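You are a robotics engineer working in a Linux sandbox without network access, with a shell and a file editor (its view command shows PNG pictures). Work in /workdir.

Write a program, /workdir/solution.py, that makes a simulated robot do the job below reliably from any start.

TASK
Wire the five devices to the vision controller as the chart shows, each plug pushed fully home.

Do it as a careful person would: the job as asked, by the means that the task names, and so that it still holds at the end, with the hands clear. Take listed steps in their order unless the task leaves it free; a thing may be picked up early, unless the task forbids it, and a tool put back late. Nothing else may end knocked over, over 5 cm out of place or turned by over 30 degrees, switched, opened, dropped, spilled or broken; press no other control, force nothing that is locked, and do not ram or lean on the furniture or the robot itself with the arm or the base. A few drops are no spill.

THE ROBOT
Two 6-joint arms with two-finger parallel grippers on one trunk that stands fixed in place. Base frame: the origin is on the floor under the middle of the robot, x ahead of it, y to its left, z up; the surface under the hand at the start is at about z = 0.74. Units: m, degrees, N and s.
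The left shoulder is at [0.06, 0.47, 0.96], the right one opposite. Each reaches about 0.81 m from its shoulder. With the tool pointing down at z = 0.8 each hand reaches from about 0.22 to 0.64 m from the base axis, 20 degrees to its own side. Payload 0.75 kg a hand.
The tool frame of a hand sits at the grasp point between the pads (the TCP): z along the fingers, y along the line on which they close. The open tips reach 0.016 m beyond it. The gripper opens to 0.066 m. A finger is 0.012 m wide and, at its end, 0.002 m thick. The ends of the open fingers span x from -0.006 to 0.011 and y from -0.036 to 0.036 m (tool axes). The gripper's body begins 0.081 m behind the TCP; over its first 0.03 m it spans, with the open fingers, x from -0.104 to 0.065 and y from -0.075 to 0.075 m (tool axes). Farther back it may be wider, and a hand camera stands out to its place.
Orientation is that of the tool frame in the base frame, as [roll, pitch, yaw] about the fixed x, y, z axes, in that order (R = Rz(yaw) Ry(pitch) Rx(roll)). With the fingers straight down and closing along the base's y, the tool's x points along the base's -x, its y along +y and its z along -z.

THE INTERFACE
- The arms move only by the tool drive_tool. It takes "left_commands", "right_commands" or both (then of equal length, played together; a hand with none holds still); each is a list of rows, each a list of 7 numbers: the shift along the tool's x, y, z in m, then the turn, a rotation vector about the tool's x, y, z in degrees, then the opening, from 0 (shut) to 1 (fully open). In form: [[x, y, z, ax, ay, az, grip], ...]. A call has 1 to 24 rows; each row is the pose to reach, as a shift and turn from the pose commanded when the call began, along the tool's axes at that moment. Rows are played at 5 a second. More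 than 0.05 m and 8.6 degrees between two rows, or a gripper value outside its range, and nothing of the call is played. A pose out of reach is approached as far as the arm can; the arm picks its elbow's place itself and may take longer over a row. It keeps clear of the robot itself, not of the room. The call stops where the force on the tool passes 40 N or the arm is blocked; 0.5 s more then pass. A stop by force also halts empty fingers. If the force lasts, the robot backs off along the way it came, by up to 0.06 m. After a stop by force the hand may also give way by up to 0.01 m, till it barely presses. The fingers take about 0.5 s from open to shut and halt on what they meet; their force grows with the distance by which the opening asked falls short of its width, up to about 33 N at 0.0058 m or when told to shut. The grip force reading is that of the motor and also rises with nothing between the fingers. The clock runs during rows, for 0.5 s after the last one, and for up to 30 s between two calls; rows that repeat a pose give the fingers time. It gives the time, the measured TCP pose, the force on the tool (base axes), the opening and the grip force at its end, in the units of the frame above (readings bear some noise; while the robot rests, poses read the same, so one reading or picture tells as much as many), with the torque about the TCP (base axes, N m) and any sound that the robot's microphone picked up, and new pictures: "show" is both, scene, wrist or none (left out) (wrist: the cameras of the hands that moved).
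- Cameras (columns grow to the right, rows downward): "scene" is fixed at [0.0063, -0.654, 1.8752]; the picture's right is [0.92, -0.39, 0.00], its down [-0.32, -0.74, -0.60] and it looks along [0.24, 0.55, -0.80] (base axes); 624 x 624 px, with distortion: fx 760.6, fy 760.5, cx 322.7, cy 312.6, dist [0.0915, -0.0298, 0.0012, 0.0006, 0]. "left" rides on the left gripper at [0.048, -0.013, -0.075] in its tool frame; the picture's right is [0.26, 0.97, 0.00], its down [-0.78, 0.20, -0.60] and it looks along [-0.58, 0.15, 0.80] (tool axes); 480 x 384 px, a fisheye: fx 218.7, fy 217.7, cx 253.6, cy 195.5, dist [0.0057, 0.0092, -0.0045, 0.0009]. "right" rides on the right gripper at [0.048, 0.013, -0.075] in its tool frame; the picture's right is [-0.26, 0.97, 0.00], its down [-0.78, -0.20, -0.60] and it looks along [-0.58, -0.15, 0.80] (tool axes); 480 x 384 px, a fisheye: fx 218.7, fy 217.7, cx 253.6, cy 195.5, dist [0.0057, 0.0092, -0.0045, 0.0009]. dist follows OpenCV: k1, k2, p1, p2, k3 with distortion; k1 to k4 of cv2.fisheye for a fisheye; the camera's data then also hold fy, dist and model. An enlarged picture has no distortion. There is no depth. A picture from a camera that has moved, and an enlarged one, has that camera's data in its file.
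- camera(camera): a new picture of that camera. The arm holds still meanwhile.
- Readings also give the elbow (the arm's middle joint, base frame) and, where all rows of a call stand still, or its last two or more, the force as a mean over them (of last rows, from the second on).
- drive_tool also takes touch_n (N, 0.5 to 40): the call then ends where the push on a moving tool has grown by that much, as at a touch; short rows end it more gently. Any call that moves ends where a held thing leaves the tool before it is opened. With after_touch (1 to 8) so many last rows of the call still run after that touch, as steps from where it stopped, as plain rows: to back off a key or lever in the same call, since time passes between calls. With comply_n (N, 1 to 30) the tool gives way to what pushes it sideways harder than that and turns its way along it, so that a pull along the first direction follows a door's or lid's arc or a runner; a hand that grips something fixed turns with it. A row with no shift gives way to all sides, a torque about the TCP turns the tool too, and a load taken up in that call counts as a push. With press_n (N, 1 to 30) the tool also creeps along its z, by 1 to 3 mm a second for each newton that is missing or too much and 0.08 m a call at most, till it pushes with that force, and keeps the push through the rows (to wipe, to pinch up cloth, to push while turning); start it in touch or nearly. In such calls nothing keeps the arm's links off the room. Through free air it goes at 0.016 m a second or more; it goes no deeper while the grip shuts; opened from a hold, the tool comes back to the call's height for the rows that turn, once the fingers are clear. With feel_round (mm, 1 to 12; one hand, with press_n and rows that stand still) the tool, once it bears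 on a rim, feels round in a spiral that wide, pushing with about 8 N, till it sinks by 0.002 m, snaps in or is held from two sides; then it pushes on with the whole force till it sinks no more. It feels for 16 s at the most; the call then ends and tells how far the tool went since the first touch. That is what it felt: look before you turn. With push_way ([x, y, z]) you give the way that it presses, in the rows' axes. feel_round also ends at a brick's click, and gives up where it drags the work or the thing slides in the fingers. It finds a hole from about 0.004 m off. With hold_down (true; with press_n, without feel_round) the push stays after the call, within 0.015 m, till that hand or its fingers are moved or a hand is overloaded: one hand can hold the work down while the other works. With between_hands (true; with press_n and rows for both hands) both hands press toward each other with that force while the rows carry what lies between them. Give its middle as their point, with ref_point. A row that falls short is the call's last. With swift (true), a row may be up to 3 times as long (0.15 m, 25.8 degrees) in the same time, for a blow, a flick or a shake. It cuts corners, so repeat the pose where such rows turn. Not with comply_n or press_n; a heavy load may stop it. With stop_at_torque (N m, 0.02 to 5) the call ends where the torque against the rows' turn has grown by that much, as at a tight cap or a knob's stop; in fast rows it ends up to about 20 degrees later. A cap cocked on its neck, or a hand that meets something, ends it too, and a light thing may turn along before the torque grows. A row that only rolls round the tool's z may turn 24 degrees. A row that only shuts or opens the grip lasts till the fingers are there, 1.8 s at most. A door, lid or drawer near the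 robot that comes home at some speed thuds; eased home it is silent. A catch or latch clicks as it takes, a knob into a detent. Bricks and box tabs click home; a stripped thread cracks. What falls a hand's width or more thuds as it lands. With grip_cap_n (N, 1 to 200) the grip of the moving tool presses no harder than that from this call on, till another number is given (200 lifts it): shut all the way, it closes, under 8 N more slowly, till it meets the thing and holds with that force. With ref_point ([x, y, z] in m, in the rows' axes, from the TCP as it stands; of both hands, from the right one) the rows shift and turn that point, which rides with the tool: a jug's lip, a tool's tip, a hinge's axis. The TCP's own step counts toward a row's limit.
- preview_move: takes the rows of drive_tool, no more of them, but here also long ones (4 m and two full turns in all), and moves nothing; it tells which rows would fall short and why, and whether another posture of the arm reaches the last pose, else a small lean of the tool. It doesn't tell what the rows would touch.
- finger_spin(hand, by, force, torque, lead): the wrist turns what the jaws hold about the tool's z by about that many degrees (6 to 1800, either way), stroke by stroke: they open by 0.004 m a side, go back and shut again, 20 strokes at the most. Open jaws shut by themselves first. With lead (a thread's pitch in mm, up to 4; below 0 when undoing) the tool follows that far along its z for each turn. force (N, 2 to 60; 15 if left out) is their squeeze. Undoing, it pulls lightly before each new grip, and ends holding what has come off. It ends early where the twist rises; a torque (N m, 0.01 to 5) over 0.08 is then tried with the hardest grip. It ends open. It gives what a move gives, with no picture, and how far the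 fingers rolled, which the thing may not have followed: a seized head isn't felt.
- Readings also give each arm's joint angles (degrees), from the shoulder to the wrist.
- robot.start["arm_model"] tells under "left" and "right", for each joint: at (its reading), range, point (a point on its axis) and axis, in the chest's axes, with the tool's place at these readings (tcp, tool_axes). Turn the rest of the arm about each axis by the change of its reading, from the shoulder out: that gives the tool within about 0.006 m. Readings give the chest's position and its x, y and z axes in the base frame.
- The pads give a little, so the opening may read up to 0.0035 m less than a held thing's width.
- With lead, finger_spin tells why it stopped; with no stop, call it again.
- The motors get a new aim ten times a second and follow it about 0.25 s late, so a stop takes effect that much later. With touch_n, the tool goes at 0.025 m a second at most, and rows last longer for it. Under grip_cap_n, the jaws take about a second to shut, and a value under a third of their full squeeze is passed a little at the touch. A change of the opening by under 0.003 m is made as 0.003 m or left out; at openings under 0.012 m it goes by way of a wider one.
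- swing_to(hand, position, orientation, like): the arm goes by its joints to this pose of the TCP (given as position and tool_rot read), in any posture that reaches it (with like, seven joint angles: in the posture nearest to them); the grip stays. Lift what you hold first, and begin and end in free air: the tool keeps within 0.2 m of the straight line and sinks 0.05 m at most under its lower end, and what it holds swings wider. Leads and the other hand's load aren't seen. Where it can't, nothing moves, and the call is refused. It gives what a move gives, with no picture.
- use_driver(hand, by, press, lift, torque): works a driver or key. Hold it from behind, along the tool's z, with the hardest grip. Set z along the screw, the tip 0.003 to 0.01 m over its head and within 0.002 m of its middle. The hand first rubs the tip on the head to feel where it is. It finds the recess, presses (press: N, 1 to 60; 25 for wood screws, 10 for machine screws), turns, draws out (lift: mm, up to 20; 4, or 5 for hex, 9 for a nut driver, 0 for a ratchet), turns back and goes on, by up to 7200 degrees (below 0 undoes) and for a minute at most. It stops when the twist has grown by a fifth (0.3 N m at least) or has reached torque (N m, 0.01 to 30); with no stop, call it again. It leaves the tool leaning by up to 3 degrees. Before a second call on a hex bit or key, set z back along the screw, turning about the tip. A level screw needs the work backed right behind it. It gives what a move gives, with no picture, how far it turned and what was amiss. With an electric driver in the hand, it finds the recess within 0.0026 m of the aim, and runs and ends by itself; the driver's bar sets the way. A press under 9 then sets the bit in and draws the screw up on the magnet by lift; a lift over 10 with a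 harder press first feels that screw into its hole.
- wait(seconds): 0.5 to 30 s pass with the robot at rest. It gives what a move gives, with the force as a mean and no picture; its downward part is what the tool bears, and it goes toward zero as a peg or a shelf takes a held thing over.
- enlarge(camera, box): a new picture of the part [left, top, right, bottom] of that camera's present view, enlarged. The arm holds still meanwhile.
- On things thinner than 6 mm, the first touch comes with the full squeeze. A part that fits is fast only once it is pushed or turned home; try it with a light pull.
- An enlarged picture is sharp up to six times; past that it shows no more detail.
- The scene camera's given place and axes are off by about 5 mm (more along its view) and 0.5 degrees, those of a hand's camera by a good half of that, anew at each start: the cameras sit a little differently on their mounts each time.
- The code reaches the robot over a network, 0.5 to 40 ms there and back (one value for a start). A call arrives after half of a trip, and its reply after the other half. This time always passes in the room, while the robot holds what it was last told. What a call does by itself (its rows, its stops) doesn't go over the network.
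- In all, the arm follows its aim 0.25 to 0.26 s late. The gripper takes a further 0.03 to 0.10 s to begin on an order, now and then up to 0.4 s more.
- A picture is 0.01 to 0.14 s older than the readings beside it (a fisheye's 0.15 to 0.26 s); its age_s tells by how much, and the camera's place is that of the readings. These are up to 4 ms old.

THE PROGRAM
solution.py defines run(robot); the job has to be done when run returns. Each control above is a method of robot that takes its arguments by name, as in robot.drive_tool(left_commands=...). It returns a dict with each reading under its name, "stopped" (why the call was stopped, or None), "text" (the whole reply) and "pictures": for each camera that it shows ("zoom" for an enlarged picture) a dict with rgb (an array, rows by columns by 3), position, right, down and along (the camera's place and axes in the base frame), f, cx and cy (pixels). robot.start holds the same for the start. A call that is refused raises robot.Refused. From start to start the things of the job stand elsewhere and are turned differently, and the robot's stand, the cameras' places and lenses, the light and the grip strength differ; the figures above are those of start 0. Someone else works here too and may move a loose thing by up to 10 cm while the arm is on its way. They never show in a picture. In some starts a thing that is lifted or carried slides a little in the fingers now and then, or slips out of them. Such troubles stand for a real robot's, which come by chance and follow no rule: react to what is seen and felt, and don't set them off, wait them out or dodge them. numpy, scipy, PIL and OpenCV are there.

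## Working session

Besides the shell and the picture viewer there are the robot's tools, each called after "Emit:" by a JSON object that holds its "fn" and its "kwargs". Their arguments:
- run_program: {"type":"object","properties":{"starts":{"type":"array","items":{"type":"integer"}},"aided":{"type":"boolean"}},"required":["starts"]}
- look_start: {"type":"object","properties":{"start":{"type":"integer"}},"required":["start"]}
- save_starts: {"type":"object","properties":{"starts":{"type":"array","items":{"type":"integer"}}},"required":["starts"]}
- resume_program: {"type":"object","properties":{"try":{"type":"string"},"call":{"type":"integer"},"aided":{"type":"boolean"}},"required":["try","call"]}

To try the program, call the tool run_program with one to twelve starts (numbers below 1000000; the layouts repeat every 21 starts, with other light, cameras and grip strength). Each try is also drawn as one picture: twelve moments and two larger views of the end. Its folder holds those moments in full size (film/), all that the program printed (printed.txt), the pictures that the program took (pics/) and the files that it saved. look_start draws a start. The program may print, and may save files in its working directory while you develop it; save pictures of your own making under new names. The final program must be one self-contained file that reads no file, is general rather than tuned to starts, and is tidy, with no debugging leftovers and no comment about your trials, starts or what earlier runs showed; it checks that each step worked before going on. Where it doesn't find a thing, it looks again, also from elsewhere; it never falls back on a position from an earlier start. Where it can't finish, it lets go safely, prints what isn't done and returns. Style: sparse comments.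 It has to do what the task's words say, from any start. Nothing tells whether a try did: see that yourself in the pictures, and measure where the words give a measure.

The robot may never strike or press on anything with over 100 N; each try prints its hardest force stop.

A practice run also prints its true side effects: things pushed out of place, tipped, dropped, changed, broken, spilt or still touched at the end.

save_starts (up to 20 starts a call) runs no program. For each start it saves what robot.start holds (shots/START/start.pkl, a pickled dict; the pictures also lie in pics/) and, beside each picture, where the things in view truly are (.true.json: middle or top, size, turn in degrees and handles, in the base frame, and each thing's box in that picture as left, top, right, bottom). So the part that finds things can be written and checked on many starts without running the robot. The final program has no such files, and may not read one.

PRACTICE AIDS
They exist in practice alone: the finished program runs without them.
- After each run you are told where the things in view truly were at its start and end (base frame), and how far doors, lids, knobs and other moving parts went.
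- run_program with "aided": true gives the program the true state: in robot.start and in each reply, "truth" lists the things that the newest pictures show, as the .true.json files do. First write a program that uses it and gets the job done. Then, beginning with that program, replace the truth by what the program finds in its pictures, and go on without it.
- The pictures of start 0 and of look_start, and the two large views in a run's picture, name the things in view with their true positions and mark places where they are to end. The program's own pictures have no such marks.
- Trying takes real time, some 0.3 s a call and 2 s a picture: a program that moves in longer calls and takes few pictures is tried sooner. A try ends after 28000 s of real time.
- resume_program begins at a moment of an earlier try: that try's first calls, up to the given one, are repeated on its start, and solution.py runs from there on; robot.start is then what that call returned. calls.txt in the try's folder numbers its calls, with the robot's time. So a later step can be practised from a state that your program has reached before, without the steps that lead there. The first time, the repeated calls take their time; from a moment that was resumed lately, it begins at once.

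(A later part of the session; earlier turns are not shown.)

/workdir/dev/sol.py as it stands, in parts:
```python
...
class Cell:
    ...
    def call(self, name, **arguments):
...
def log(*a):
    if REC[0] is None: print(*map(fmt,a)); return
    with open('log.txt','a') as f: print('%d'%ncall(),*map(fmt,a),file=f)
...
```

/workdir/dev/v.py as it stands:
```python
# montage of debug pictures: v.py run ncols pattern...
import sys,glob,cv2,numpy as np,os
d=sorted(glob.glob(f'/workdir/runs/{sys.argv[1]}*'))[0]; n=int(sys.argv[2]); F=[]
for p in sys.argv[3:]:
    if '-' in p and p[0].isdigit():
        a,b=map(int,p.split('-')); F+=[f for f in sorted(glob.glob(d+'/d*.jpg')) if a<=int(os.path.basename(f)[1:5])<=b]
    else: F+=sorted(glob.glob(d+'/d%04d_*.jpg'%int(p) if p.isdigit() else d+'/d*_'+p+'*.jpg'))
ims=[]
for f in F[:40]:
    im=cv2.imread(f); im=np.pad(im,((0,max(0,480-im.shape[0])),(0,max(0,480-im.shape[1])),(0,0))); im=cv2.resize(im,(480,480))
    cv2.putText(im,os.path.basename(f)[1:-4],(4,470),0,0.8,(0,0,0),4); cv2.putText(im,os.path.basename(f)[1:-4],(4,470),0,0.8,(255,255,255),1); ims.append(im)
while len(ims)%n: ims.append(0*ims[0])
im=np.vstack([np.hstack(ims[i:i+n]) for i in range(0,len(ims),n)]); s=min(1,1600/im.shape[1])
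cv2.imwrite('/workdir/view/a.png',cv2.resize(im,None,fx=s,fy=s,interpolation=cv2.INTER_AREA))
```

```bash
cd /workdir && sed -n '/^386 ends/,/^406 ends/p' runs/016_start1/log.txt | cut -c1-200; python3 dev/v.py 016_start1 4 386-406 96 258 190; ls runs/016_start1 | head -80 | tr '\n' ' '
```

```text
386 ends green 0.82 0.81 (True, '[207.6 -93.4 100.0]', 60) (True, '[254.0 -100.2 90.0]', 60)
386 MOVE green right 12.3 [207.6 -93.4 100.0] (0.016, 0.0) [20.0 20.0] to [300.0 90.0 747.0 0.0 0.0 84.1]
388 inspect green 0.923 [207.7 -89.6 744.8 -0.5 -0.3 95.4] [3.7 -0.8 -2.2 -0.5 -0.3 -4.6]
388 hindrance 0.016 0.782 True
388 hindrance 0.016 0.782 True
388 hindrance 0.021 0.728 True
388 CHECKPOINT green
392 ends green 0.82 0.81 (True, '[207.6 -93.1 100.0]', 60) (True, '[250.6 -101.1 100.0]', 60)
392 MOVE green right 11.7 [250.6 -101.1 100.0] (0.016, 0.0) [30.0 0.0] to [300.0 90.0 747.0 0.0 0.0 89.6]
395 inspect green 1 [250.4 -97.1 745.3 -0.3 -0.4 95.2] [4.0 -0.5 -1.7 -0.3 -0.4 -4.8]
395 hindrance 0.016 0.96 True
395 hindrance 0.016 0.96 True
395 hindrance 0.021 0.946 True
395 CHECKPOINT green
400 ends green 0.81 0.81 (True, '[207.6 -93.6 100.0]', 60) (True, '[249.6 -100.6 100.0]', 60)
400 MOVE green right 13.8 [207.6 -93.6 100.0] (0.021, 0.0) [20.0 20.0] to [300.0 90.0 747.0 0.0 0.0 84.1]
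402 inspect green 0.902 [207.7 -89.1 744.8 -0.2 -0.1 95.4] [4.4 -0.9 -2.2 -0.2 -0.1 -4.6]
402 hindrance 0.021 0.777 True
402 hindrance 0.016 0.819 True
402 hindrance 0.021 0.777 True
402 CHECKPOINT green
406 ends green 0.82 0.81 (True, '[206.6 -92.7 100.0]', 60) (True, '[249.6 -101.7 100.0]', 60)
calls.txt ck0038.pkl ck0048.pkl ck0069.pkl ck0096.pkl ck0102.pkl ck0136.pkl ck0190.pkl ck0215.pkl ck0230.pkl ck0258.pkl ck0322.pkl ck0328.pkl ck0355.pkl ck0382.pkl ck0388.pkl ck0395.pkl ck0402.pkl ck0408.pkl ck0414.pkl ck0420.pkl ck0426.pkl ck0432.pkl ck0438.pkl ck0444.pkl ck0450.pkl ck0456.pkl ck0471.pkl ck0487.pkl ck0502.pkl ck0519.pkl d0034_outlook.jpg d0038_outlook.jpg d0048_white.jpg d0060_white.jpg d0062_white.jpg d0075_white.jpg d0077_white.jpg d0082_white.jpg d0084_white.jpg d0096_white.jpg d0102_white.jpg d0108_white.jpg d0110_white.jpg d0115_white.jpg d0117_white.jpg d0124_white.jpg d0128_white.jpg d0136_white.jpg d0144_red.jpg d0146_red.jpg d0151_red.jpg d0153_red.jpg d0162_red.jpg d0165_red.jpg d0173_red.jpg d0176_red.jpg d0190_red.jpg d0196_red.jpg d0198_red.jpg d0203_red.jpg d0205_red.jpg d0215_red.jpg d0221_blue.jpg d0223_blue.jpg d0236_blue.jpg d0238_blue.jpg d0243_blue.jpg d0245_blue.jpg d0258_blue.jpg d0264_blue.jpg d0266_blue.jpg d0272_blue.jpg d0274_blue.jpg d0288_blue.jpg d0291_blue.jpg d0305_blue.jpg d0308_blue.jpg d0322_blue.jpg d0328_yellow.jpg 
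```

View /workdir/view/a.png

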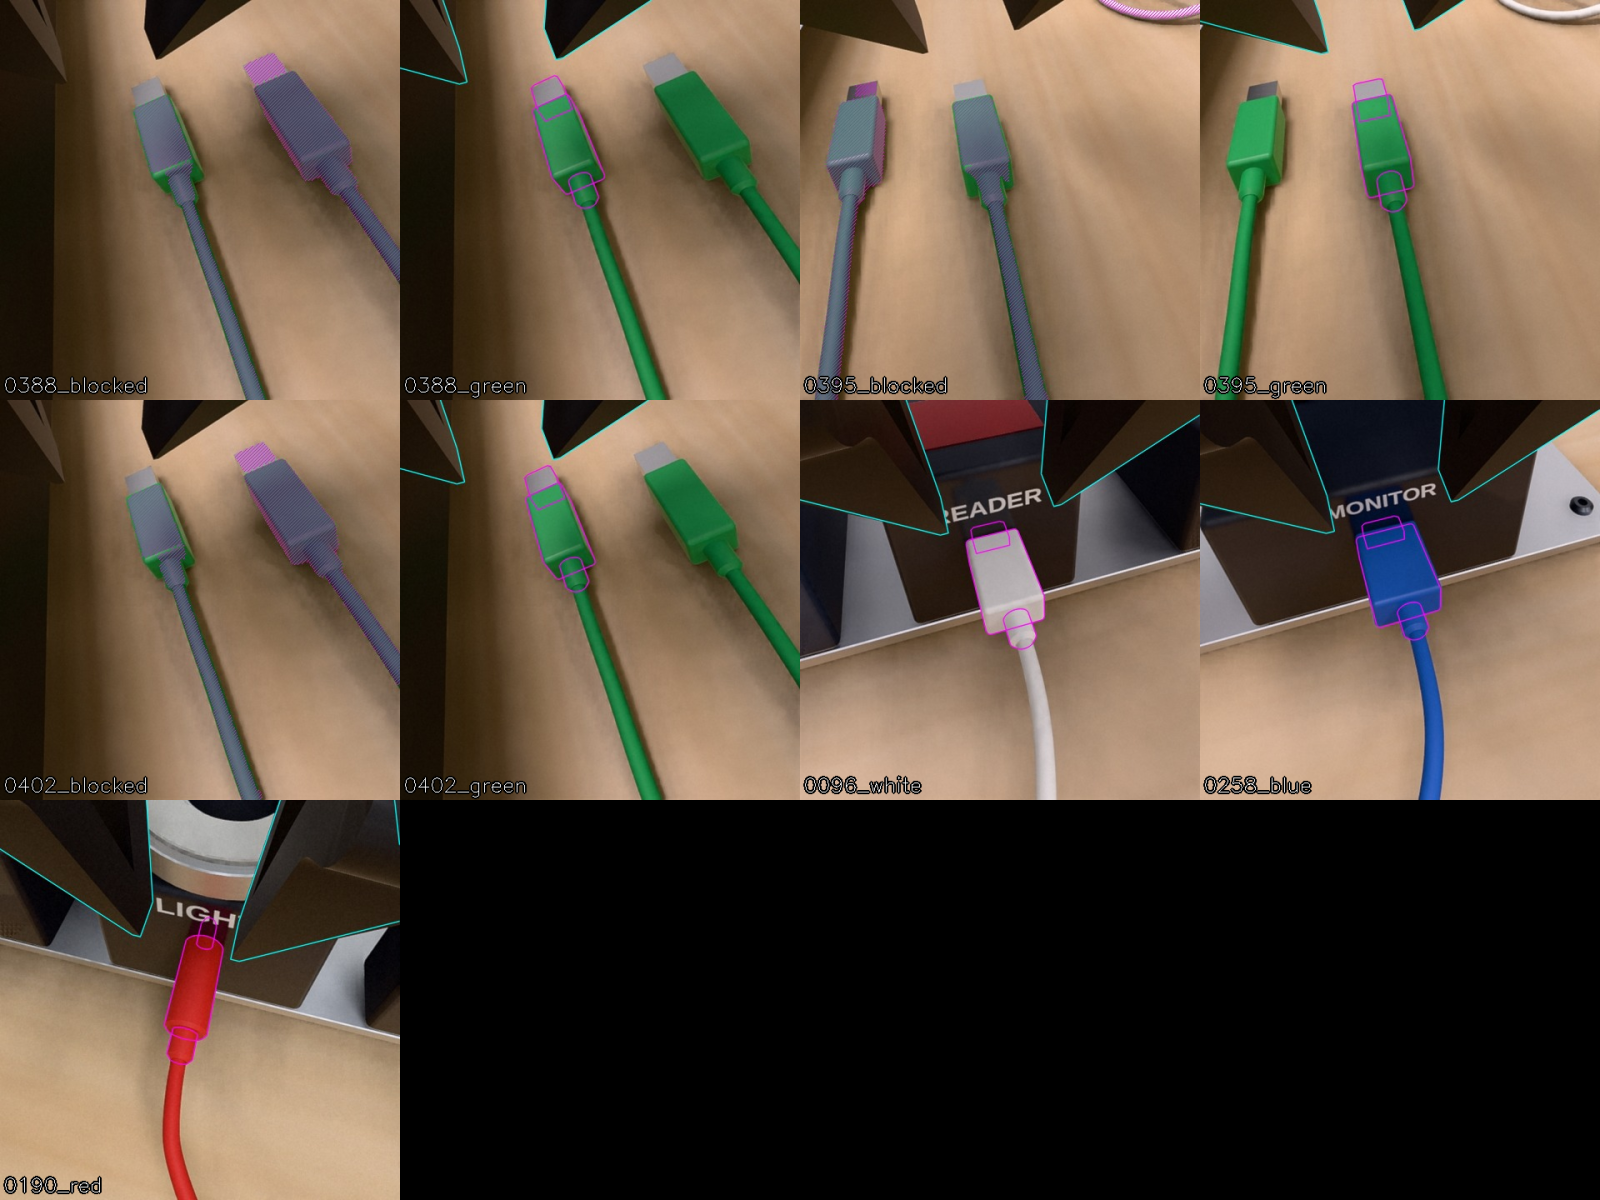

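```bash
cd /workdir && grep -E "^[0-9]+ (ends|PLUG|MOVE|NO PLAN|HEARD|STOP|ROLLED|grip|gap|END|missed|cannot|REFUSED)" runs/016_start0/log.txt | grep -v green | cut -c1-170 | head -150
```

```text
38 ends white 0.85 0.83 (True, '[420.0 87.0 -50.0]', 60) (True, '[392.0 53.0 -50.0]', 21)
38 PLUG white left -0.066 6.92 [420.0 87.0 -50.0] 0.016 [40.0 -8.0 0.0]
45 grip 17
58 HEARD snap
62 gap 25 0.982 [-0.1 0.1 0.0 0.2 -0.3 -0.0]
66 ends white 0.89 (True, '[372.7 -101.3 -40.0]', 60)
66 PLUG white right -0.195 2.05 [372.7 -101.3 -40.0] 0.016 [25.0 0.0 -0.0]
72 grip 16.6
83 HEARD snap
86 gap 5 0.983 [-0.5 0.2 0.1 0.5 0.4 0.0]
92 ends red 0.84 0.82 (True, '[409.1 -139.0 70.0]', 60) (True, '[375.1 -114.0 70.0]', 60)
92 MOVE red right 2.48 [375.1 -114.0 70.0] (0.016, 0.0) [10.0 0.0] to [375.0 75.0 746.5 0.0 0.0 62.1]
98 grip 11.5
107 ends red 0.83 0.80 (True, '[375.5 68.1 60.0]', 60) (True, '[436.5 -127.5 60.0]', 60)
107 PLUG red left 0.28 2 [375.5 68.1 60.0] 0.016 [20.0 0.0 0.0]
113 grip 11.5
125 HEARD snap
129 gap 4 0.877 [-0.5 -0.1 0.0 0.1 -0.2 0.8]
133 ends red 0.80 (True, '[460.5 -141.3 -40.0]', 7)
133 MOVE red right 8.63 [460.5 -141.3 -40.0] (0.016, 0.0) [20.0 0.0] to [405.0 90.0 746.5 0.0 0.0 50.5]
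139 ends red 0.82 (True, '[460.5 -140.6 -40.0]', 7)
139 MOVE red right 10 [460.5 -140.6 -40.0] (0.021, 0.0) [20.0 0.0] to [405.0 90.0 746.5 0.0 0.0 50.3]
145 ends red 0.81 (True, '[460.5 -140.8 -40.0]', 7)
145 MOVE red right 11.8 [460.5 -140.8 -40.0] (0.011, 0.0) [20.0 0.0] to [405.0 90.0 746.5 0.0 0.0 50.4]
151 grip 11.5
153 HEARD pop
158 gap 7 0.14 [-2.3 -0.0 0.0 0.0 0.0 0.0]
160 gap 21 1 [-0.1 0.2 0.1 0.6 0.1 0.0]
164 gap 4 0.879 [-0.8 -0.2 0.0 0.1 -0.3 1.0]
168 ends white 0.91 (True, '[424.2 177.6 110.0]', 60)
168 MOVE white left 4.63 [424.2 177.6 110.0] (0.016, 0.0) [10.0 0.0] to [270.0 -120.0 746.0 0.0 0.0 -78.5]
174 grip 17
184 ends white 0.86 (True, '[263.4 -118.9 -80.0]', 60)
184 MOVE white right 1.78 [263.4 -118.9 -80.0] (0.016, 0.0) [20.0 -10.0] to [300.0 -195.0 746.0 0.0 0.0 -64.2]
186 cannot reach
190 ends white 0.85 (True, '[263.4 -119.8 -80.0]', 60)
190 MOVE white right 3.49 [263.4 -119.8 -80.0] (0.021, 0.0) [10.0 -10.0] to [285.0 -150.0 746.0 0.0 0.0 -70.4]
196 grip 10.9
196 ROLLED
203 ends white 0.86 (True, '[267.8 -120.0 -70.0]', 60)
203 MOVE white right 4.83 [252.2 -70.5 -81.2] cord 0.015 [10.0 -33.0] to [326.7 -215.5 748.4 33.0 0.0 -56.7]
208 grip 0
215 ends white 0.89 (True, '[266.4 -116.1 -80.0]', 60)
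215 MOVE white right 5.48 [258.8 -45.1 -109.0] cord 0.035 [10.0 -33.0] to [327.1 -192.4 748.4 33.0 0.0 -86.1]
220 grip 0
228 ends white 0.89 (True, '[287.8 -131.2 -70.0]', 60)
228 PLUG white right -0.195 2.87 [287.8 -131.2 -70.0] 0.016 [15.0 0.0 -0.0]
234 grip 20.2
241 ends red 0.76 (True, '[509.0 -6.3 0.0]', 60)
241 MOVE red left 7.92 [396.8 6.0 -17.9] cord 0.075 [10.0 0.0] to [295.1 64.3 742.3 0.0 0.0 1.6]
247 ends red 0.76 (True, '[509.0 -5.4 0.0]', 60)
247 MOVE red left 8.35 [370.2 19.6 -34.3] cord 0.105 [10.0 0.0] to [264.0 85.2 742.3 0.0 0.0 -22.1]
252 grip 0
259 ends red 0.79 (True, '[509.0 -8.2 0.0]', 60)
259 MOVE red left 8.86 [397.7 10.3 -20.3] cord 0.075 [10.0 0.0] to [379.5 220.1 742.3 0.0 0.0 66.1]
264 grip 2.2
274 ends blue 0.93 0.63 (True, '[306.6 182.9 -100.0]', 60) (True, '[350.6 186.9 -100.0]', 60)
274 MOVE blue left 2.25 [306.6 182.9 -100.0] (0.016, 0.0) [30.0 0.0] to [330.0 -90.0 746.0 0.0 0.0 -71.5]
281 grip 19.8
291 ends blue 0.91 0.86 (True, '[410.8 178.8 -10.0]', 41) (True, '[327.8 -87.4 -70.0]', 36)
291 PLUG blue right -0.33 2.07 [327.8 -87.4 -70.0] 0.016 [20.0 0.0 -0.0]
297 grip 19.8
309 missed [0.9 3.6 -2.1 -1.2 1.3 0.8] F [-11.6 -0.5 -0.5] w 19.8
319 missed [1.0 3.5 -3.8 0.6 2.2 0.9] F [-10.8 2.0 -0.3] w 19.8
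330 HEARD snap
334 gap 5 1 [0.0 -0.1 0.1 0.7 0.6 -0.2]
338 ends blue 0.71 (True, '[387.0 220.4 60.0]', 60)
338 MOVE blue left 9.32 [349.2 137.0 76.7] cord 0.055 [10.0 0.0] to [368.2 -51.1 742.3 0.0 0.0 -55.2]
343 grip 1.9
354 ends blue 0.80 (True, '[507.0 -48.6 60.0]', 60)
354 MOVE blue right 5.88 [480.7 -93.4 55.8] cord 0.015 [20.0 0.0] to [360.5 -273.1 742.3 0.0 0.0 -34.8]
359 grip 2.6
370 ends blue 0.87 (True, '[411.0 -332.5 -50.0]', 60)
370 PLUG blue right -0.11 2.45 [411.0 -332.5 -50.0] 0.016 [30.0 0.0 -0.0]
376 grip 19.8
389 HEARD snap
393 gap 10 0.806 [0.6 0.0 0.1 0.6 0.6 0.8]
399 ends yellow 0.76 0.71 (True, '[337.6 42.7 -80.0]', 60) (True, '[322.1 45.4 -70.0]', 60)
399 MOVE yellow left 3.14 [337.6 42.7 -80.0] (0.016, 0.005) [10.0 0.0] to [285.0 30.0 746.5 0.0 0.0 -95.5]
405 grip 11.5
414 ends yellow 0.85 0.79 (True, '[322.1 32.7 -70.0]', 60) (True, '[282.4 30.1 -100.0]', 60)
414 PLUG yellow left 0.188 2.08 [322.1 32.7 -70.0] 0.016 [20.0 0.0 0.0]
420 grip 11.5
434 missed [2.4 -3.4 -7.4 1.3 1.2 -0.6] F [-16.2 0.3 -0.9] w 11.5
449 HEARD snap
453 gap 4 1 [0.2 -0.1 0.1 0.1 -0.2 -0.0]
457 ends yellow 0.83 (True, '[283.9 37.1 -110.0]', 60)
457 PLUG yellow left -0.022 2.98 [283.9 37.1 -110.0] 0.016 [30.0 0.0 0.0]
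463 grip 11.5
476 HEARD snap
480 gap 24 1 [0.2 -0.1 0.2 -0.0 -0.1 0.2]
489 grip 0
501 grip 2.9
528 grip 3.2
543 grip 3.5
570 grip 0
577 ends white 0.64 (True, '[392.0 -62.3 -60.0]', 60)
577 MOVE white left 1.01 [392.0 -62.3 -60.0] (0.016, 0.0) [30.0 0.0] to [390.0 -120.0 746.0 0.0 0.0 -61.6]
583 ends white 0.64 (True, '[392.0 -62.5 -60.0]', 60)
583 MOVE white left 2.59 [392.0 -62.5 -60.0] (0.021, 0.0) [30.0 0.0] to [390.0 -120.0 746.0 0.0 0.0 -61.6]
593 ends white 0.58 (True, '[402.0 -75.1 -50.0]', 60)
593 MOVE white right 4.32 [376.6 -31.2 -83.1] cord 0.015 [10.0 0.0] to [380.5 -90.7 742.3 0.0 0.0 -84.2]
605 ends white 0.57 (True, '[388.8 -63.0 -70.0]', 60)
605 MOVE white left 4.24 [388.8 -63.0 -70.0] (0.011, 0.0) [30.0 0.0] to [360.0 -135.0 746.0 0.0 0.0 -77.2]
619 ends white 0.58 (True, '[402.0 -75.1 -50.0]', 60)
619 MOVE white right 4.91 [375.8 -11.2 -89.7] cord 0.035 [0.0 0.0] to [378.5 -56.3 742.3 0.0 0.0 -89.4]
631 ends white 0.58 (True, '[402.0 -74.7 -50.0]', 60)
631 MOVE white right 5.37 [402.0 -74.7 -50.0] (0.021, 0.0) [20.0 0.0] to [405.0 -120.0 746.0 0.0 0.0 -51.2]
645 ends white 0.57 (True, '[388.8 -64.4 -70.0]', 60)
645 MOVE white right 5.81 [376.0 -4.5 -90.5] cord 0.025 [0.0 0.0] to [364.4 -74.6 742.3 0.0 0.0 -92.6]
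652 grip 0
659 ends white 0.83 (True, '[370.0 -72.4 -60.0]', 60)
659 MOVE white right 0.824 [370.0 -72.4 -60.0] (0.016, 0.0) [20.0 0.0] to [375.0 -135.0 746.0 0.0 0.0 -59.1]
667 ends red 0.79 (True, '[463.0 341.2 90.0]', 59)
667 MOVE red left 4.26 [465.0 287.3 92.0] cord 0.015 [0.0 0.0] to [421.7 308.7 742.3 0.0 0.0 107.9]
672 grip 2.6
681 ends red 0.86 (True, '[402.9 365.4 110.0]', 54)
681 PLUG red left 0.022 2.56 [402.9 365.4 110.0] 0.016 [30.0 0.0 0.0]
687 grip 11.5
700 HEARD snap
704 gap 20 0.83 [0.1 -0.0 0.1 -0.0 0.1 0.2]
731 grip 2.9
746 grip 2.6
762 grip 2.9
778 grip 2.2
793 grip 2.6
803 END real 2.28e+03 cpu 133
```

```bash
cd /workdir && cat > dev/tv.py <<'E'
# montage of table maps: tv.py run ncols call...
import sys,glob,cv2,numpy as np,os
d=sorted(glob.glob(f'/workdir/runs/{sys.argv[1]}*'))[0]; n=int(sys.argv[2]); F=[]
A=sorted(glob.glob(d+'/t0*.jpg')+glob.glob(d+'/t1*.jpg'))
for p in sys.argv[3:]:
    a,b=map(int,p.split('-')) if '-' in p else (int(p),int(p))
    F+=[f for f in A if a<=int(os.path.basename(f)[1:5])<=b]
ims=[]
for f in F[:24]:
    im=cv2.imread(f); cv2.putText(im,os.path.basename(f)[1:-4],(4,400),0,1,(0,0,0),5); cv2.putText(im,os.path.basename(f)[1:-4],(4,400),0,1,(255,255,255),2); ims.append(im)
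while len(ims)%n: ims.append(0*ims[0])
im=np.vstack([np.hstack(ims[i:i+n]) for i in range(0,len(ims),n)]); s=min(1,1800/im.shape[1])
cv2.imwrite('/workdir/view/b.png',cv2.resize(im,None,fx=s,fy=s,interpolation=cv2.INTER_AREA))
E
python3 dev/tv.py 016_start0 2 92 107 133 168 184 203 241 274; python3 dev/v.py 016_start0 4 133-153 186-198
```

```text
(no output)
```

View /workdir/view/b.png

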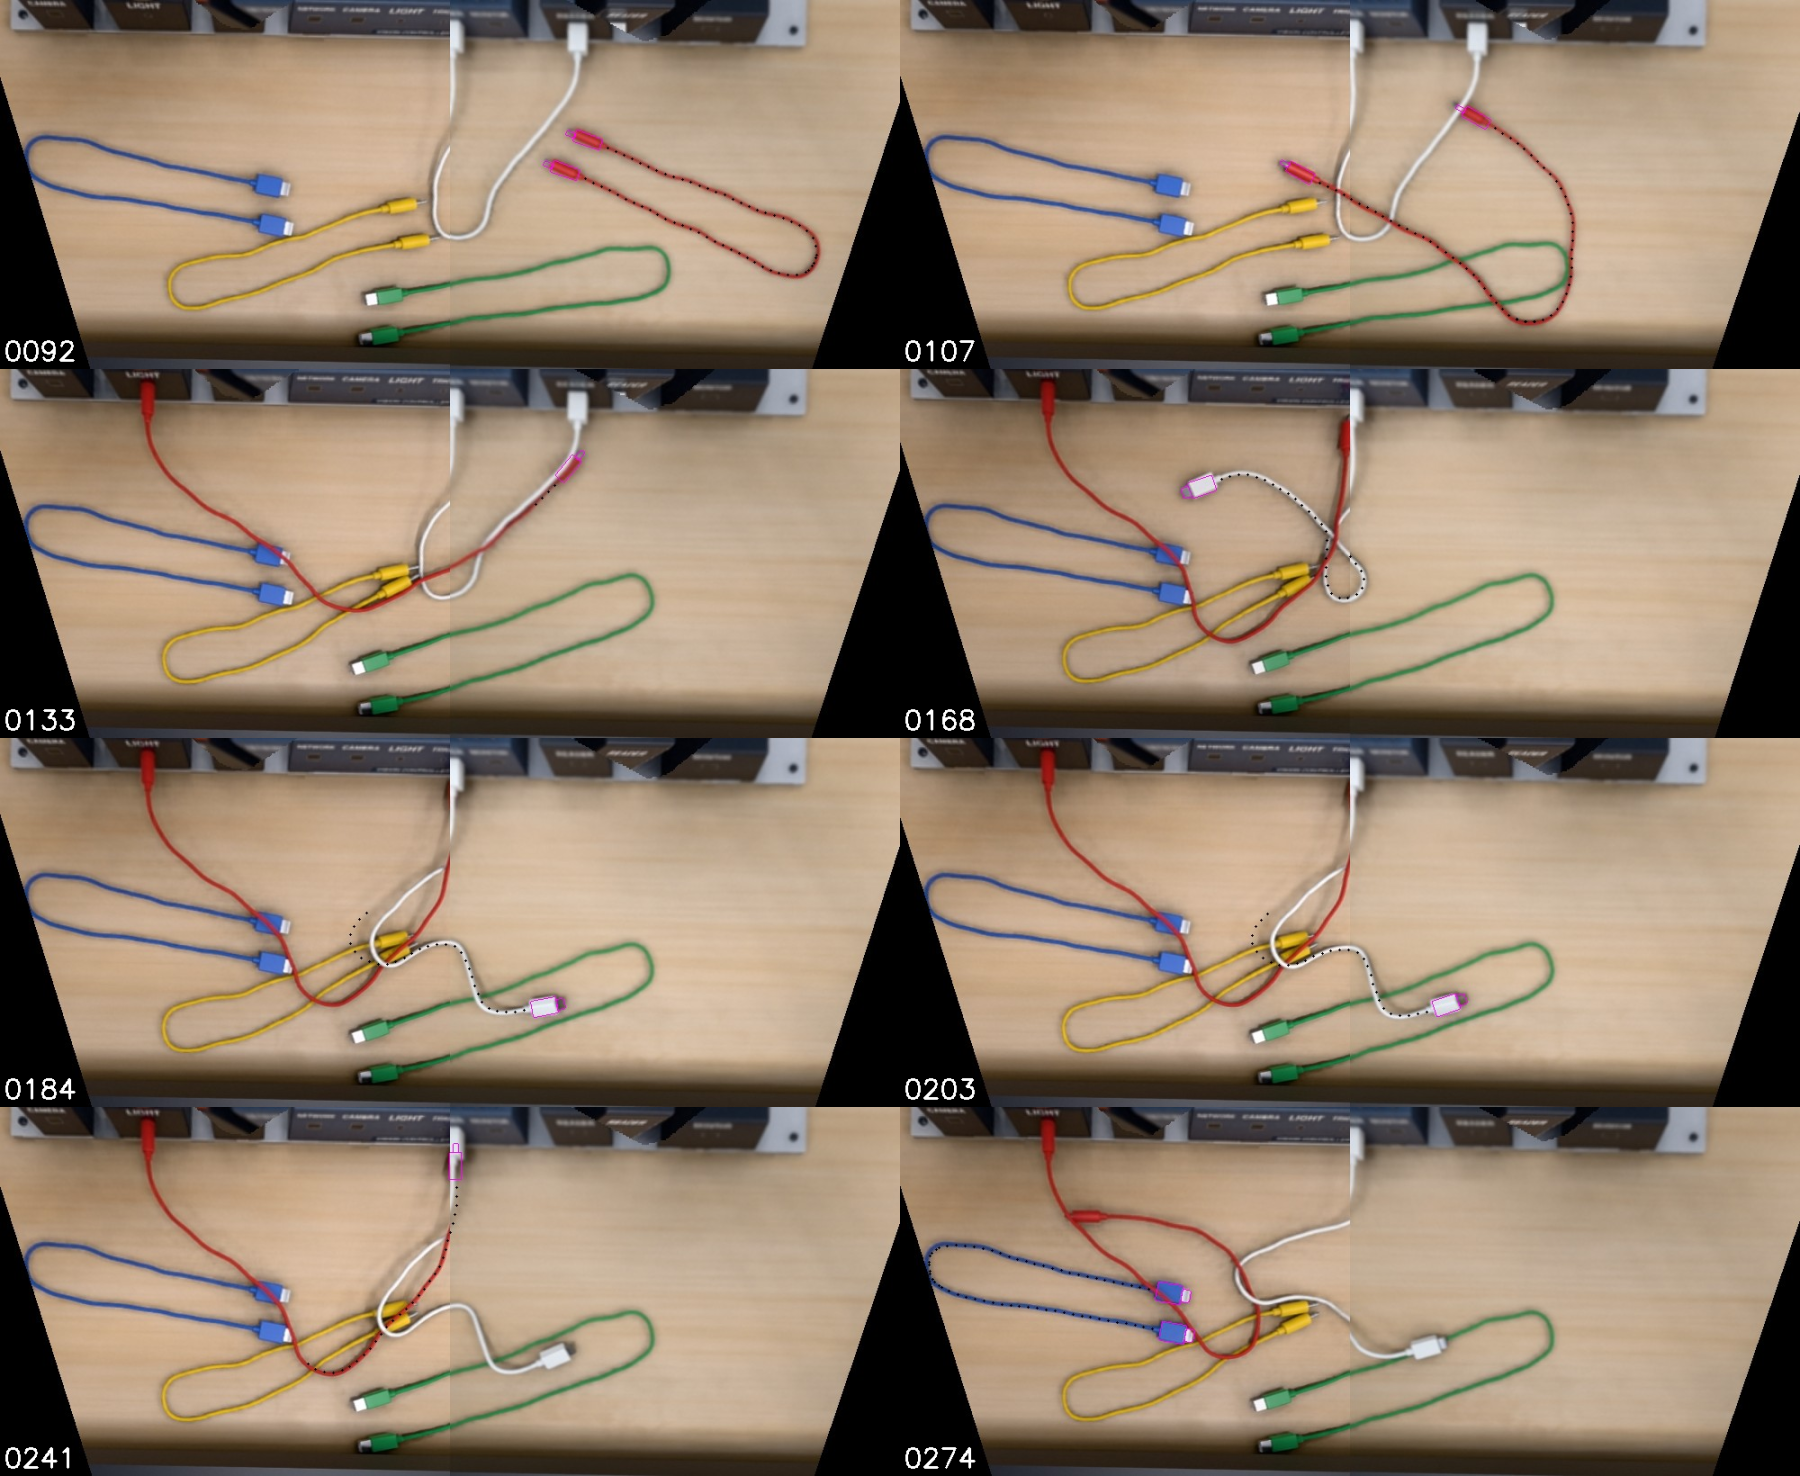

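View /workdir/view/a.png

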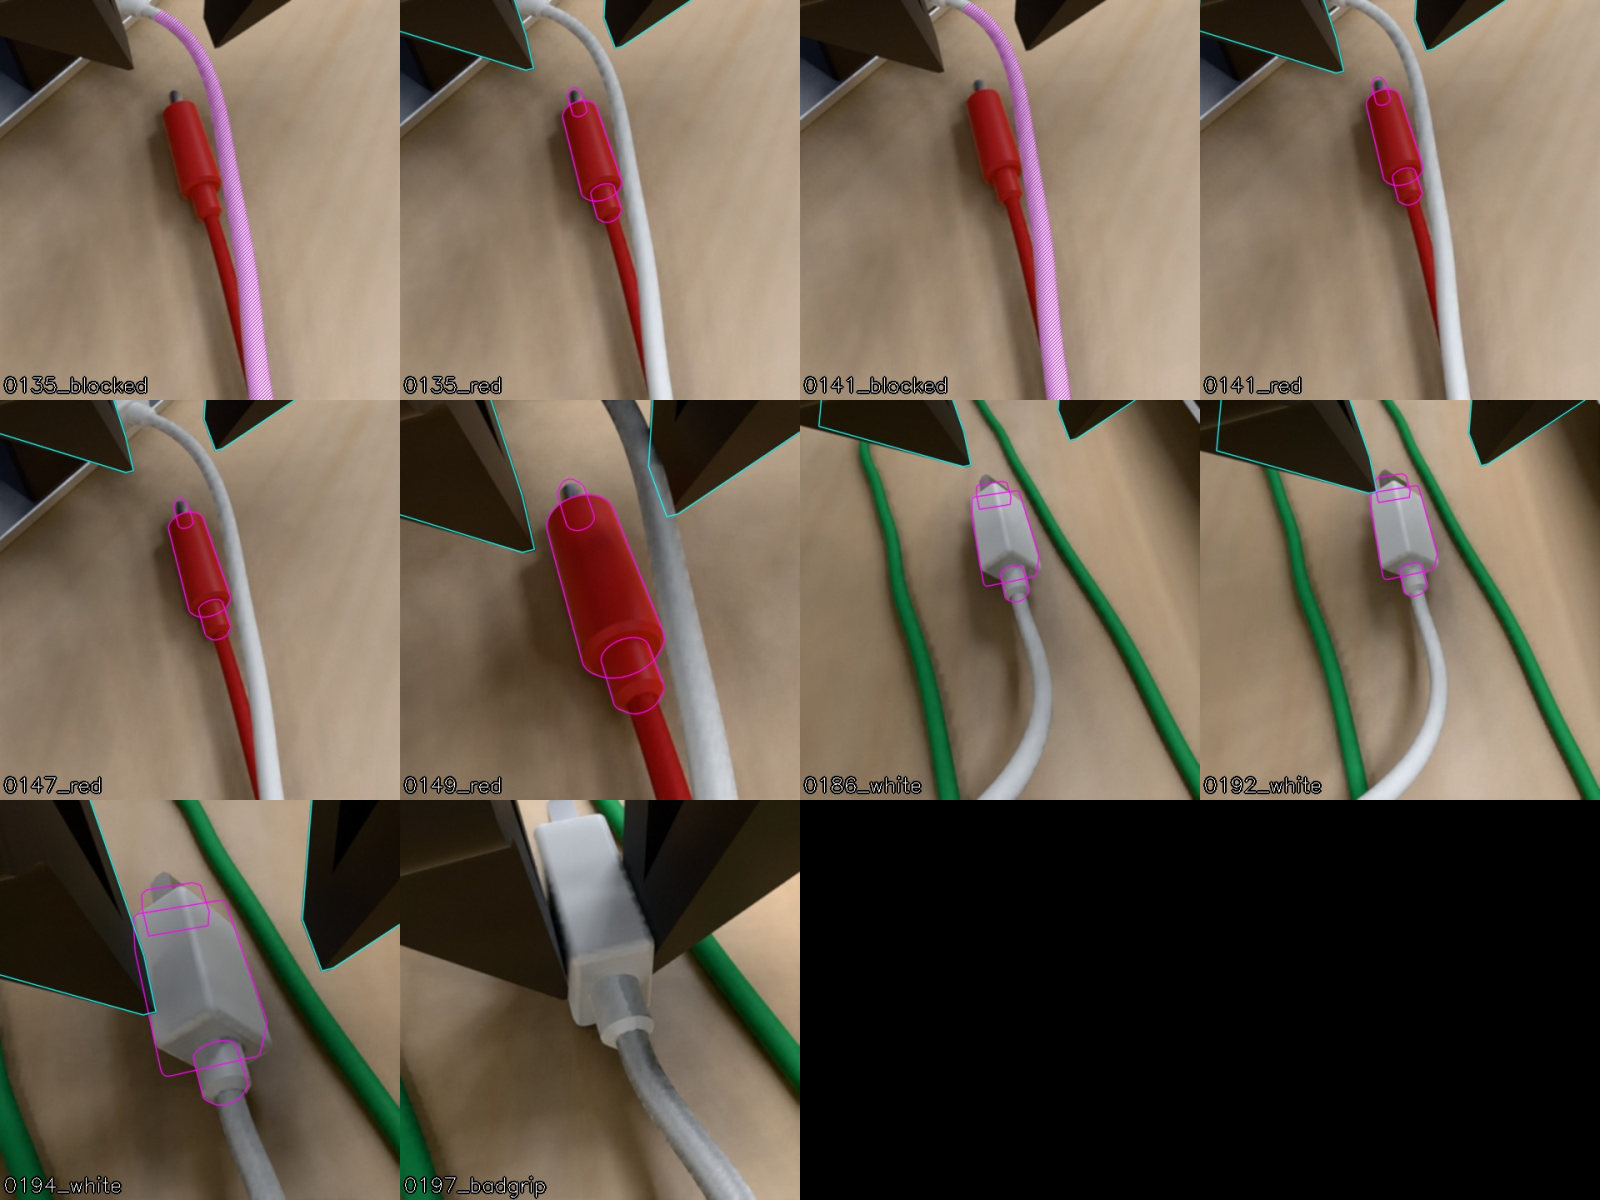

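```bash
cd /workdir && cat > dev/brief.py <<'E'
# brief.py run [from [to]] : one line per step
import sys,glob,re
for d in sorted(glob.glob(f'/workdir/runs/{sys.argv[1]}*')):
    a=int(sys.argv[2]) if len(sys.argv)>2 else 0; b=int(sys.argv[3]) if len(sys.argv)>3 else 1e9
    out=d.split('/')[-1]
    for l in open(d+'/log.txt'):
        p=l.split()
        if not p or not p[0].isdigit() or not a<=int(p[0])<=b: continue
        t=p[1]; l=re.sub(r'(-?\d{2,})\.\d+',r'\1',l.strip()).replace('.0 ',' ').replace('.0]',']').replace('0 0 ','')
        r=l.split(None,2)[2] if len(p)>2 else ''
        if t in('PLUG','MOVE','NO','END','SEATED'): out+='\n'+l
        elif t in('HEARD','STOP','grip'): out+=' |'+r[:40]
        elif t in('ROLLED','cannot','missed','REFUSED','blocked','lost','felt'): out+=' |'+t
        elif t=='gap': out+=' |gap %s %s'%(p[3],p[4][1:])
    print(out)
E
python3 dev/brief.py 016_start2 | grep -v "MOVE green"; python3 dev/brief.py 016_start3 | grep -v "MOVE green"
```

```text
016_start2
40 PLUG white left -0.066 3.46 [436 98 -90] 0.016 [30] |16 |missed |snap |gap 0.984 0.2
84 MOVE white left 2.92 [378 -2.4 -80] (0.016, 0.005) [10 0] to [300 -90 746 -76] |16
99 PLUG white right -0.195 2.53 [298 -92 -80] 0.016 [25 0 -0] |16 |snap |gap 0.982 0.2
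127 MOVE red right 5.18 [458 -36 80] (0.011, 0.0) [20 -10] to [300 120 746 84]
133 MOVE red right 6.68 [458 -37 80] (0.016, 0.005) [10 -10] to [300 120 746 84] |0
146 MOVE red right 7.07 [460 -36 80] (0.016, 0.0) [20 -10] to [315 135 746 82]
152 MOVE red right 6.32 [454 -101 90] cord 0.025 [10 0] to [309 71 742 90] |2.5
167 PLUG red left 0.28 2.09 [309 133 90] 0.016 [20] |cannot
173 PLUG red left 0.28 3.69 [309 133 90] 0.021 [20] |11 |snap |gap 0.873 0.2
199 PLUG red left 0.022 2.36 [338 -86 -100] 0.016 [30] |cannot
205 PLUG red left 0.022 3.84 [338 -86 -100] 0.021 [30] |cannot
211 PLUG blue left -0.11 6.08 [288 156 -110] 0.016 [35 0 0] |cannot
219 MOVE blue left 4.16 [362 76 -110] (0.016, 0.005) [10 0] to [285 -90 746 -88] |19
234 PLUG blue right -0.33 3.9 [279 -87 -100] 0.016 [25 0 -0] |cannot
240 PLUG blue right -0.33 5.5 [279 -87 -100] 0.021 [25 0 -0] |cannot
246 PLUG blue left -0.11 6.7 [283 155 -110] 0.016 [35 0 0] |19 |snap |gap 0.803 0.4
277 MOVE blue left 2.15 [285 -66 -120] (0.021, 0.0) [30 0] to [300 -120 746 -90] |cannot
283 MOVE blue left 3.57 [285 -65 -120] (0.016, 0.0) [30 0] to [300 -120 746 -90] |cannot
289 MOVE blue left 5.25 [321 -3.3 -122] cord 0.035 [10 0] to [302 -48 742 -93] |2.9
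308 MOVE yellow left 3.88 [194 98 -171] cord 0.015 [30 0] to [284 122 742 -169] |2.9
331 PLUG yellow left -0.022 4.93 [180 96 -150] 0.021 [35 -10 0] |cannot
345 MOVE yellow left 6.92 [226 123 -149] cord 0.015 [30 0] to [315 164 742 -146] |3.2
368 PLUG yellow left 0.188 2.06 [282 103 -100] 0.016 [20] |11 |snap |gap 1 -1.0
395 PLUG yellow left -0.022 4.3 [189 105 -150] 0.016 [30 -10 0] |cannot
403 PLUG yellow left -0.022 5.54 [189 105 -150] 0.021 [40] |cannot
411 MOVE yellow left 5.8 [234 134 -145] cord 0.015 [30 0] to [306 145 742 -129] |3.2
428 PLUG yellow left -0.022 2.28 [268 102 -120] 0.016 [30] |11 |snap |gap 1 0.3
574 PLUG red left 0.022 4.78 [358 -88 -90] 0.016 [30]
580 MOVE red left 6.04 [358 -89 -90] (0.011, 0.0) [30 0] to [285 75 746 -154] |11
596 MOVE red left 1.44 [257 48 -130] (0.016, 0.0) [20 0] to [270 135 746 -159] |11
613 MOVE red left 5.31 [252 129 -150] (0.016, 0.0) [20 0] to [270 105 746 -140]
621 MOVE red left 6.94 [251 129 -150] (0.011, 0.0) [20 0] to [270 105 746 -140]
629 MOVE red left 7.93 [296 157 -145] cord 0.015 [10 0] to [310 140 742 -136] |3.2
644 PLUG red left 0.022 1.97 [269 104 -130] 0.016 [30] |cannot
652 PLUG red left 0.022 3.58 [269 104 -130] 0.021 [30] |11 |snap |gap 0.904 0.5
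680 PLUG blue right -0.33 3.34 [267 -24 -130] 0.016 [2-0] |19
699 PLUG blue right -0.33 2.16 [324 -111 30] 0.016 [25 0 -0] |19 |felt |missed |missed |snap |gap 0.873 -0.3
928 SEATED 8 {'green': 16, 'red': 16, 'yellow': 8, 'white': 3, 'blue': 10}
930 END real 2.73e+03 cpu 156
016_start3
40 MOVE white right 3.28 [459 -54 -120] (0.016, 0.0) [-20 0] to [420 -225 746 -105] |16
59 PLUG white right -0.195 3.53 [429 -141 -100] 0.016 [2-0] |16 |snap |gap 0.984 0.3
92 MOVE white left 7.39 [487 34 -40] cord 0.085 [20 0] to [355 -74 742 -30] |3.2
109 PLUG white right -0.066 2.84 [475 -148 -60] 0.016 [25 0 -0] |16 |felt |snap |gap 0.968 0.1
143 MOVE red right 5.37 [473 -187 90] (0.023, 0.005) [30 0] to [375 105 746 82] |11
160 PLUG red left 0.28 1.99 [375 100 80] 0.016 [20] |11 |snap |gap 0.889 0.6
186 PLUG red right 0.022 3.8 [447 -233 -70] 0.016 [315] |11 |snap |gap 0.863 0.3
212 MOVE blue left 6.07 [462 15 -90] (0.021, 0.0) [20 20] to [360 -75 746 -87] |21
227 PLUG blue right -0.33 2.27 [362 -74 -90] 0.016 [2-0] |20 |missed |snap |gap 0.955 0.4
270 PLUG blue right -0.11 3.7 [340 -73 -110] 0.016 [25 0 -0] |cannot
276 PLUG blue right -0.11 5.29 [340 -74 -110] 0.021 [25 0 -0] |cannot
282 MOVE blue left 4.77 [340 -73 -110] (0.011, 0.0) [30 0] to [345 -150 746 -83] |cannot
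288 MOVE blue left 5.36 [360 -24 -115] cord 0.015 [10 0] to [320 -38 742 -100] |2.9
303 PLUG blue right -0.11 4.03 [306 -86 -110] 0.016 [30 -8 -0] |cannot
309 PLUG blue right -0.11 5.67 [306 -86 -110] 0.021 [25 -8 -0] |cannot
315 MOVE yellow left 2.37 [314 -14 -60] (0.016, 0.0) [20 0] to [420 90 746 -16] |11
331 PLUG yellow left 0.188 1.9 [419 90 -20] 0.016 [25 0 0] |11 |snap |gap 1 -0.4
358 MOVE yellow left 2.49 [353 16 -80] (0.021, 0.0) [20 0] to [345 -75 746 -65] |11
374 PLUG yellow right -0.022 3.56 [346 -76 -70] 0.016 [3-0] |11 |snap |gap 1 0.2
521 MOVE blue right 5.49 [305 -12 -165] cord 0.015 [10 0] to [377 -188 742 -91] |3.2
538 PLUG blue right -0.11 3.47 [352 -235 -120] 0.016 [30 -8 -0] |22 |felt |missed |snap |felt |gap 0.836 0.0
693 SEATED 8 {'green': 16, 'red': 3, 'yellow': 4, 'white': 4, 'blue': 10}
695 END real 2.13e+03 cpu 113
```

```bash
cd /workdir && grep -h -B3 "cannot reach" runs/016_start[0-3]/log.txt | grep -E "inspect|cord " | cut -c1-130 | head -40; echo; grep -h -E "^[0-9]+ (down|close)" runs/016_start3/log.txt | cut -c1-120 | head -30
```

```text
186 inspect white 0.667 [262.5 -124.6 744.7 -1.9 -1.2 -80.5] [5.5 -1.9 -1.3 -1.9 -1.2 -0.5]
48 inspect white 0.892 [452.3 71.4 742.0 0.5 -0.3 -106.7] [-4.3 -7.1 -4.0 0.5 -0.3 -6.7]
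102 inspect white 1 [504.9 -20.0 744.2 -0.0 0.8 -33.3] [-0.2 -4.0 -1.8 -0.0 0.8 -3.3]
328 inspect yellow 0.982 [245.1 41.6 744.9 0.0 -1.3 -109.9] [1.0 1.7 -1.6 0.0 -1.3 0.1]
424 MOVE green right 15.5 [260.9 -192.9 95.5] cord 0.055 [10.0 0.0] to [276.8 6.4 742.3 0.0 0.0 63.9]
426 cord 0.977 [0.0 0.0 0.0 0.0 0.0 0.0]
430 MOVE green right 15 [262.0 -222.7 92.1] cord 0.085 [10.0 0.0] to [293.8 -31.7 742.3 0.0 0.0 83.4]
432 cord 0.993 [0.0 0.0 0.0 0.0 0.0 0.0]
442 MOVE green right 15.9 [262.1 -212.9 92.0] cord 0.075 [10.0 0.0] to [294.4 -21.7 742.3 0.0 0.0 82.7]
444 cord 1 [0.0 0.0 0.0 0.0 0.0 0.0]
454 MOVE green right 16.2 [260.0 -182.9 97.3] cord 0.045 [10.0 0.0] to [280.4 15.8 742.3 0.0 0.0 65.7]
456 cord 0.981 [0.0 1.0 0.0 0.0 0.0 0.0]
169 inspect red 1 [311.5 136.4 742.4 0.0 2.1 88.7] [3.2 -2.5 -4.1 0.0 2.1 -1.3]
201 inspect red 1 [340.5 -85.8 742.8 -0.3 -1.0 -100.7] [-0.9 1.9 -3.7 -0.3 -1.0 -0.7]
207 inspect red 1 [340.4 -85.9 742.9 -0.3 -0.8 -100.7] [-0.9 1.9 -3.6 -0.3 -0.8 -0.7]
214 inspect blue 1 [286.0 157.9 742.5 0.8 0.0 -113.4] [-0.9 -2.7 -3.5 0.8 0.0 -3.4]
236 inspect blue 1 [277.7 -91.3 741.4 -1.2 3.1 -98.8] [3.7 -1.3 -4.6 -1.2 3.1 1.2]
242 inspect blue 1 [277.6 -91.7 741.9 -1.1 2.6 -98.8] [4.8 -1.1 -4.1 -1.1 2.6 1.2]
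279 inspect blue 1 [286.8 -65.4 741.9 0.7 0.8 -119.0] [-1.7 1.1 -4.1 0.7 0.8 1.0]
285 inspect blue 1 [287.0 -65.8 741.3 0.9 0.1 -119.0] [-0.6 2.0 -4.7 0.9 0.1 1.0]
336 inspect yellow 0.98 [176.1 99.8 745.3 0.1 0.5 -147.0] [1.5 -5.3 -1.2 0.1 0.5 3.0]
398 inspect yellow 1 [191.2 104.9 743.7 -0.0 0.8 -144.8] [-1.5 1.7 -2.8 -0.0 0.8 5.2]
406 inspect yellow 1 [191.3 105.3 743.9 0.0 0.8 -144.7] [-1.7 1.6 -2.6 0.0 0.8 5.3]
647 inspect red 1 [269.9 104.8 742.9 -0.1 -0.8 -129.3] [-0.6 0.3 -3.6 -0.1 -0.8 0.7]
272 inspect blue 1 [331.9 -75.3 743.0 -1.0 -0.9 -112.3] [4.1 -7.3 -3.0 -1.0 -0.9 -2.3]
278 inspect blue 1 [332.0 -75.9 742.1 -1.3 -0.7 -112.6] [4.4 -7.1 -3.9 -1.3 -0.7 -2.6]
284 inspect blue 1 [337.0 -71.3 742.2 0.3 -0.0 -112.0] [-1.3 -3.8 -3.8 0.3 -0.0 -2.0]
305 inspect blue 0.919 [297.9 -88.7 742.3 -2.6 -2.4 -110.0] [5.4 -6.9 -3.7 -2.6 -2.4 -0.0]
311 inspect blue 0.81 [297.9 -88.6 742.0 -2.6 -1.9 -110.1] [5.1 -7.0 -4.0 -2.6 -1.9 -0.1]

44 close 0.896 [451.1 -53.4 743.1 0.7 0.1 -124.3]
45 down [-0.7 -0.6 -0.2] [-5.5 -7.4 5.7]
65 close 0.642 [421.0 -143.4 747.0 -3.5 -3.4 -104.7]
66 down [0.5 -0.3 -0.8] [-6.5 -6.6 2.9]
98 down [-0.1 1.2 -0.0] [0.1 -0.2 1.0]
113 close 0.938 [469.5 -149.9 743.8 0.5 -0.2 -59.7]
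114 down [0.4 0.7 0.3] [-3.5 -3.3 3.1]
149 close 0.989 [469.5 -185.7 744.0 0.4 -1.1 89.5]
150 down [-0.4 -0.1 -0.6] [-5.5 -1.4 2.7]
164 close 1 [377.3 102.3 744.0 0.3 6.5 79.4]
165 down [0.1 0.5 0.4] [-4.8 7.0 3.0]
190 close 0.972 [444.2 -232.8 743.9 -0.7 17.0 -60.5]
191 down [-1.0 -2.0 -0.0] [-4.8 -5.4 3.6]
216 close 0.944 [461.0 17.3 743.6 0.5 -0.2 -93.1]
217 down [-0.7 1.1 1.2] [-5.6 6.2 5.6]
231 close 0.983 [353.2 -76.3 743.1 -0.5 2.2 -93.8]
232 down [0.5 -0.8 -0.1] [-5.9 -10.7 2.9]
292 down [0.2 1.0 -1.2] [1.8 -0.6 5.4]
319 close 1 [314.5 -16.8 746.3 -0.1 -0.9 -61.7]
320 down [-0.4 1.8 -0.8] [-2.8 5.6 2.1]
335 close 1 [419.5 90.9 746.8 -0.0 -0.3 -16.5]
336 down [-0.7 0.2 -0.9] [-2.8 4.1 2.6]
362 close 0.846 [355.9 16.4 745.0 -0.1 -0.2 -76.6]
363 down [1.2 -1.0 1.8] [-0.2 1.2 4.3]
378 close 0.989 [342.0 -78.6 744.0 -0.1 2.3 -73.5]
379 down [0.2 -0.7 0.7] [-3.8 -10.0 2.7]
404 down [-0.7 0.3 0.9] [-4.2 -6.4 8.3]
419 down [-0.8 -0.6 0.2] [-4.7 -7.4 2.2]
441 down [-0.5 0.6 1.6] [-3.2 -3.0 3.0]
456 down [-0.2 0.5 -0.3] [0.7 -0.7 2.2]
```

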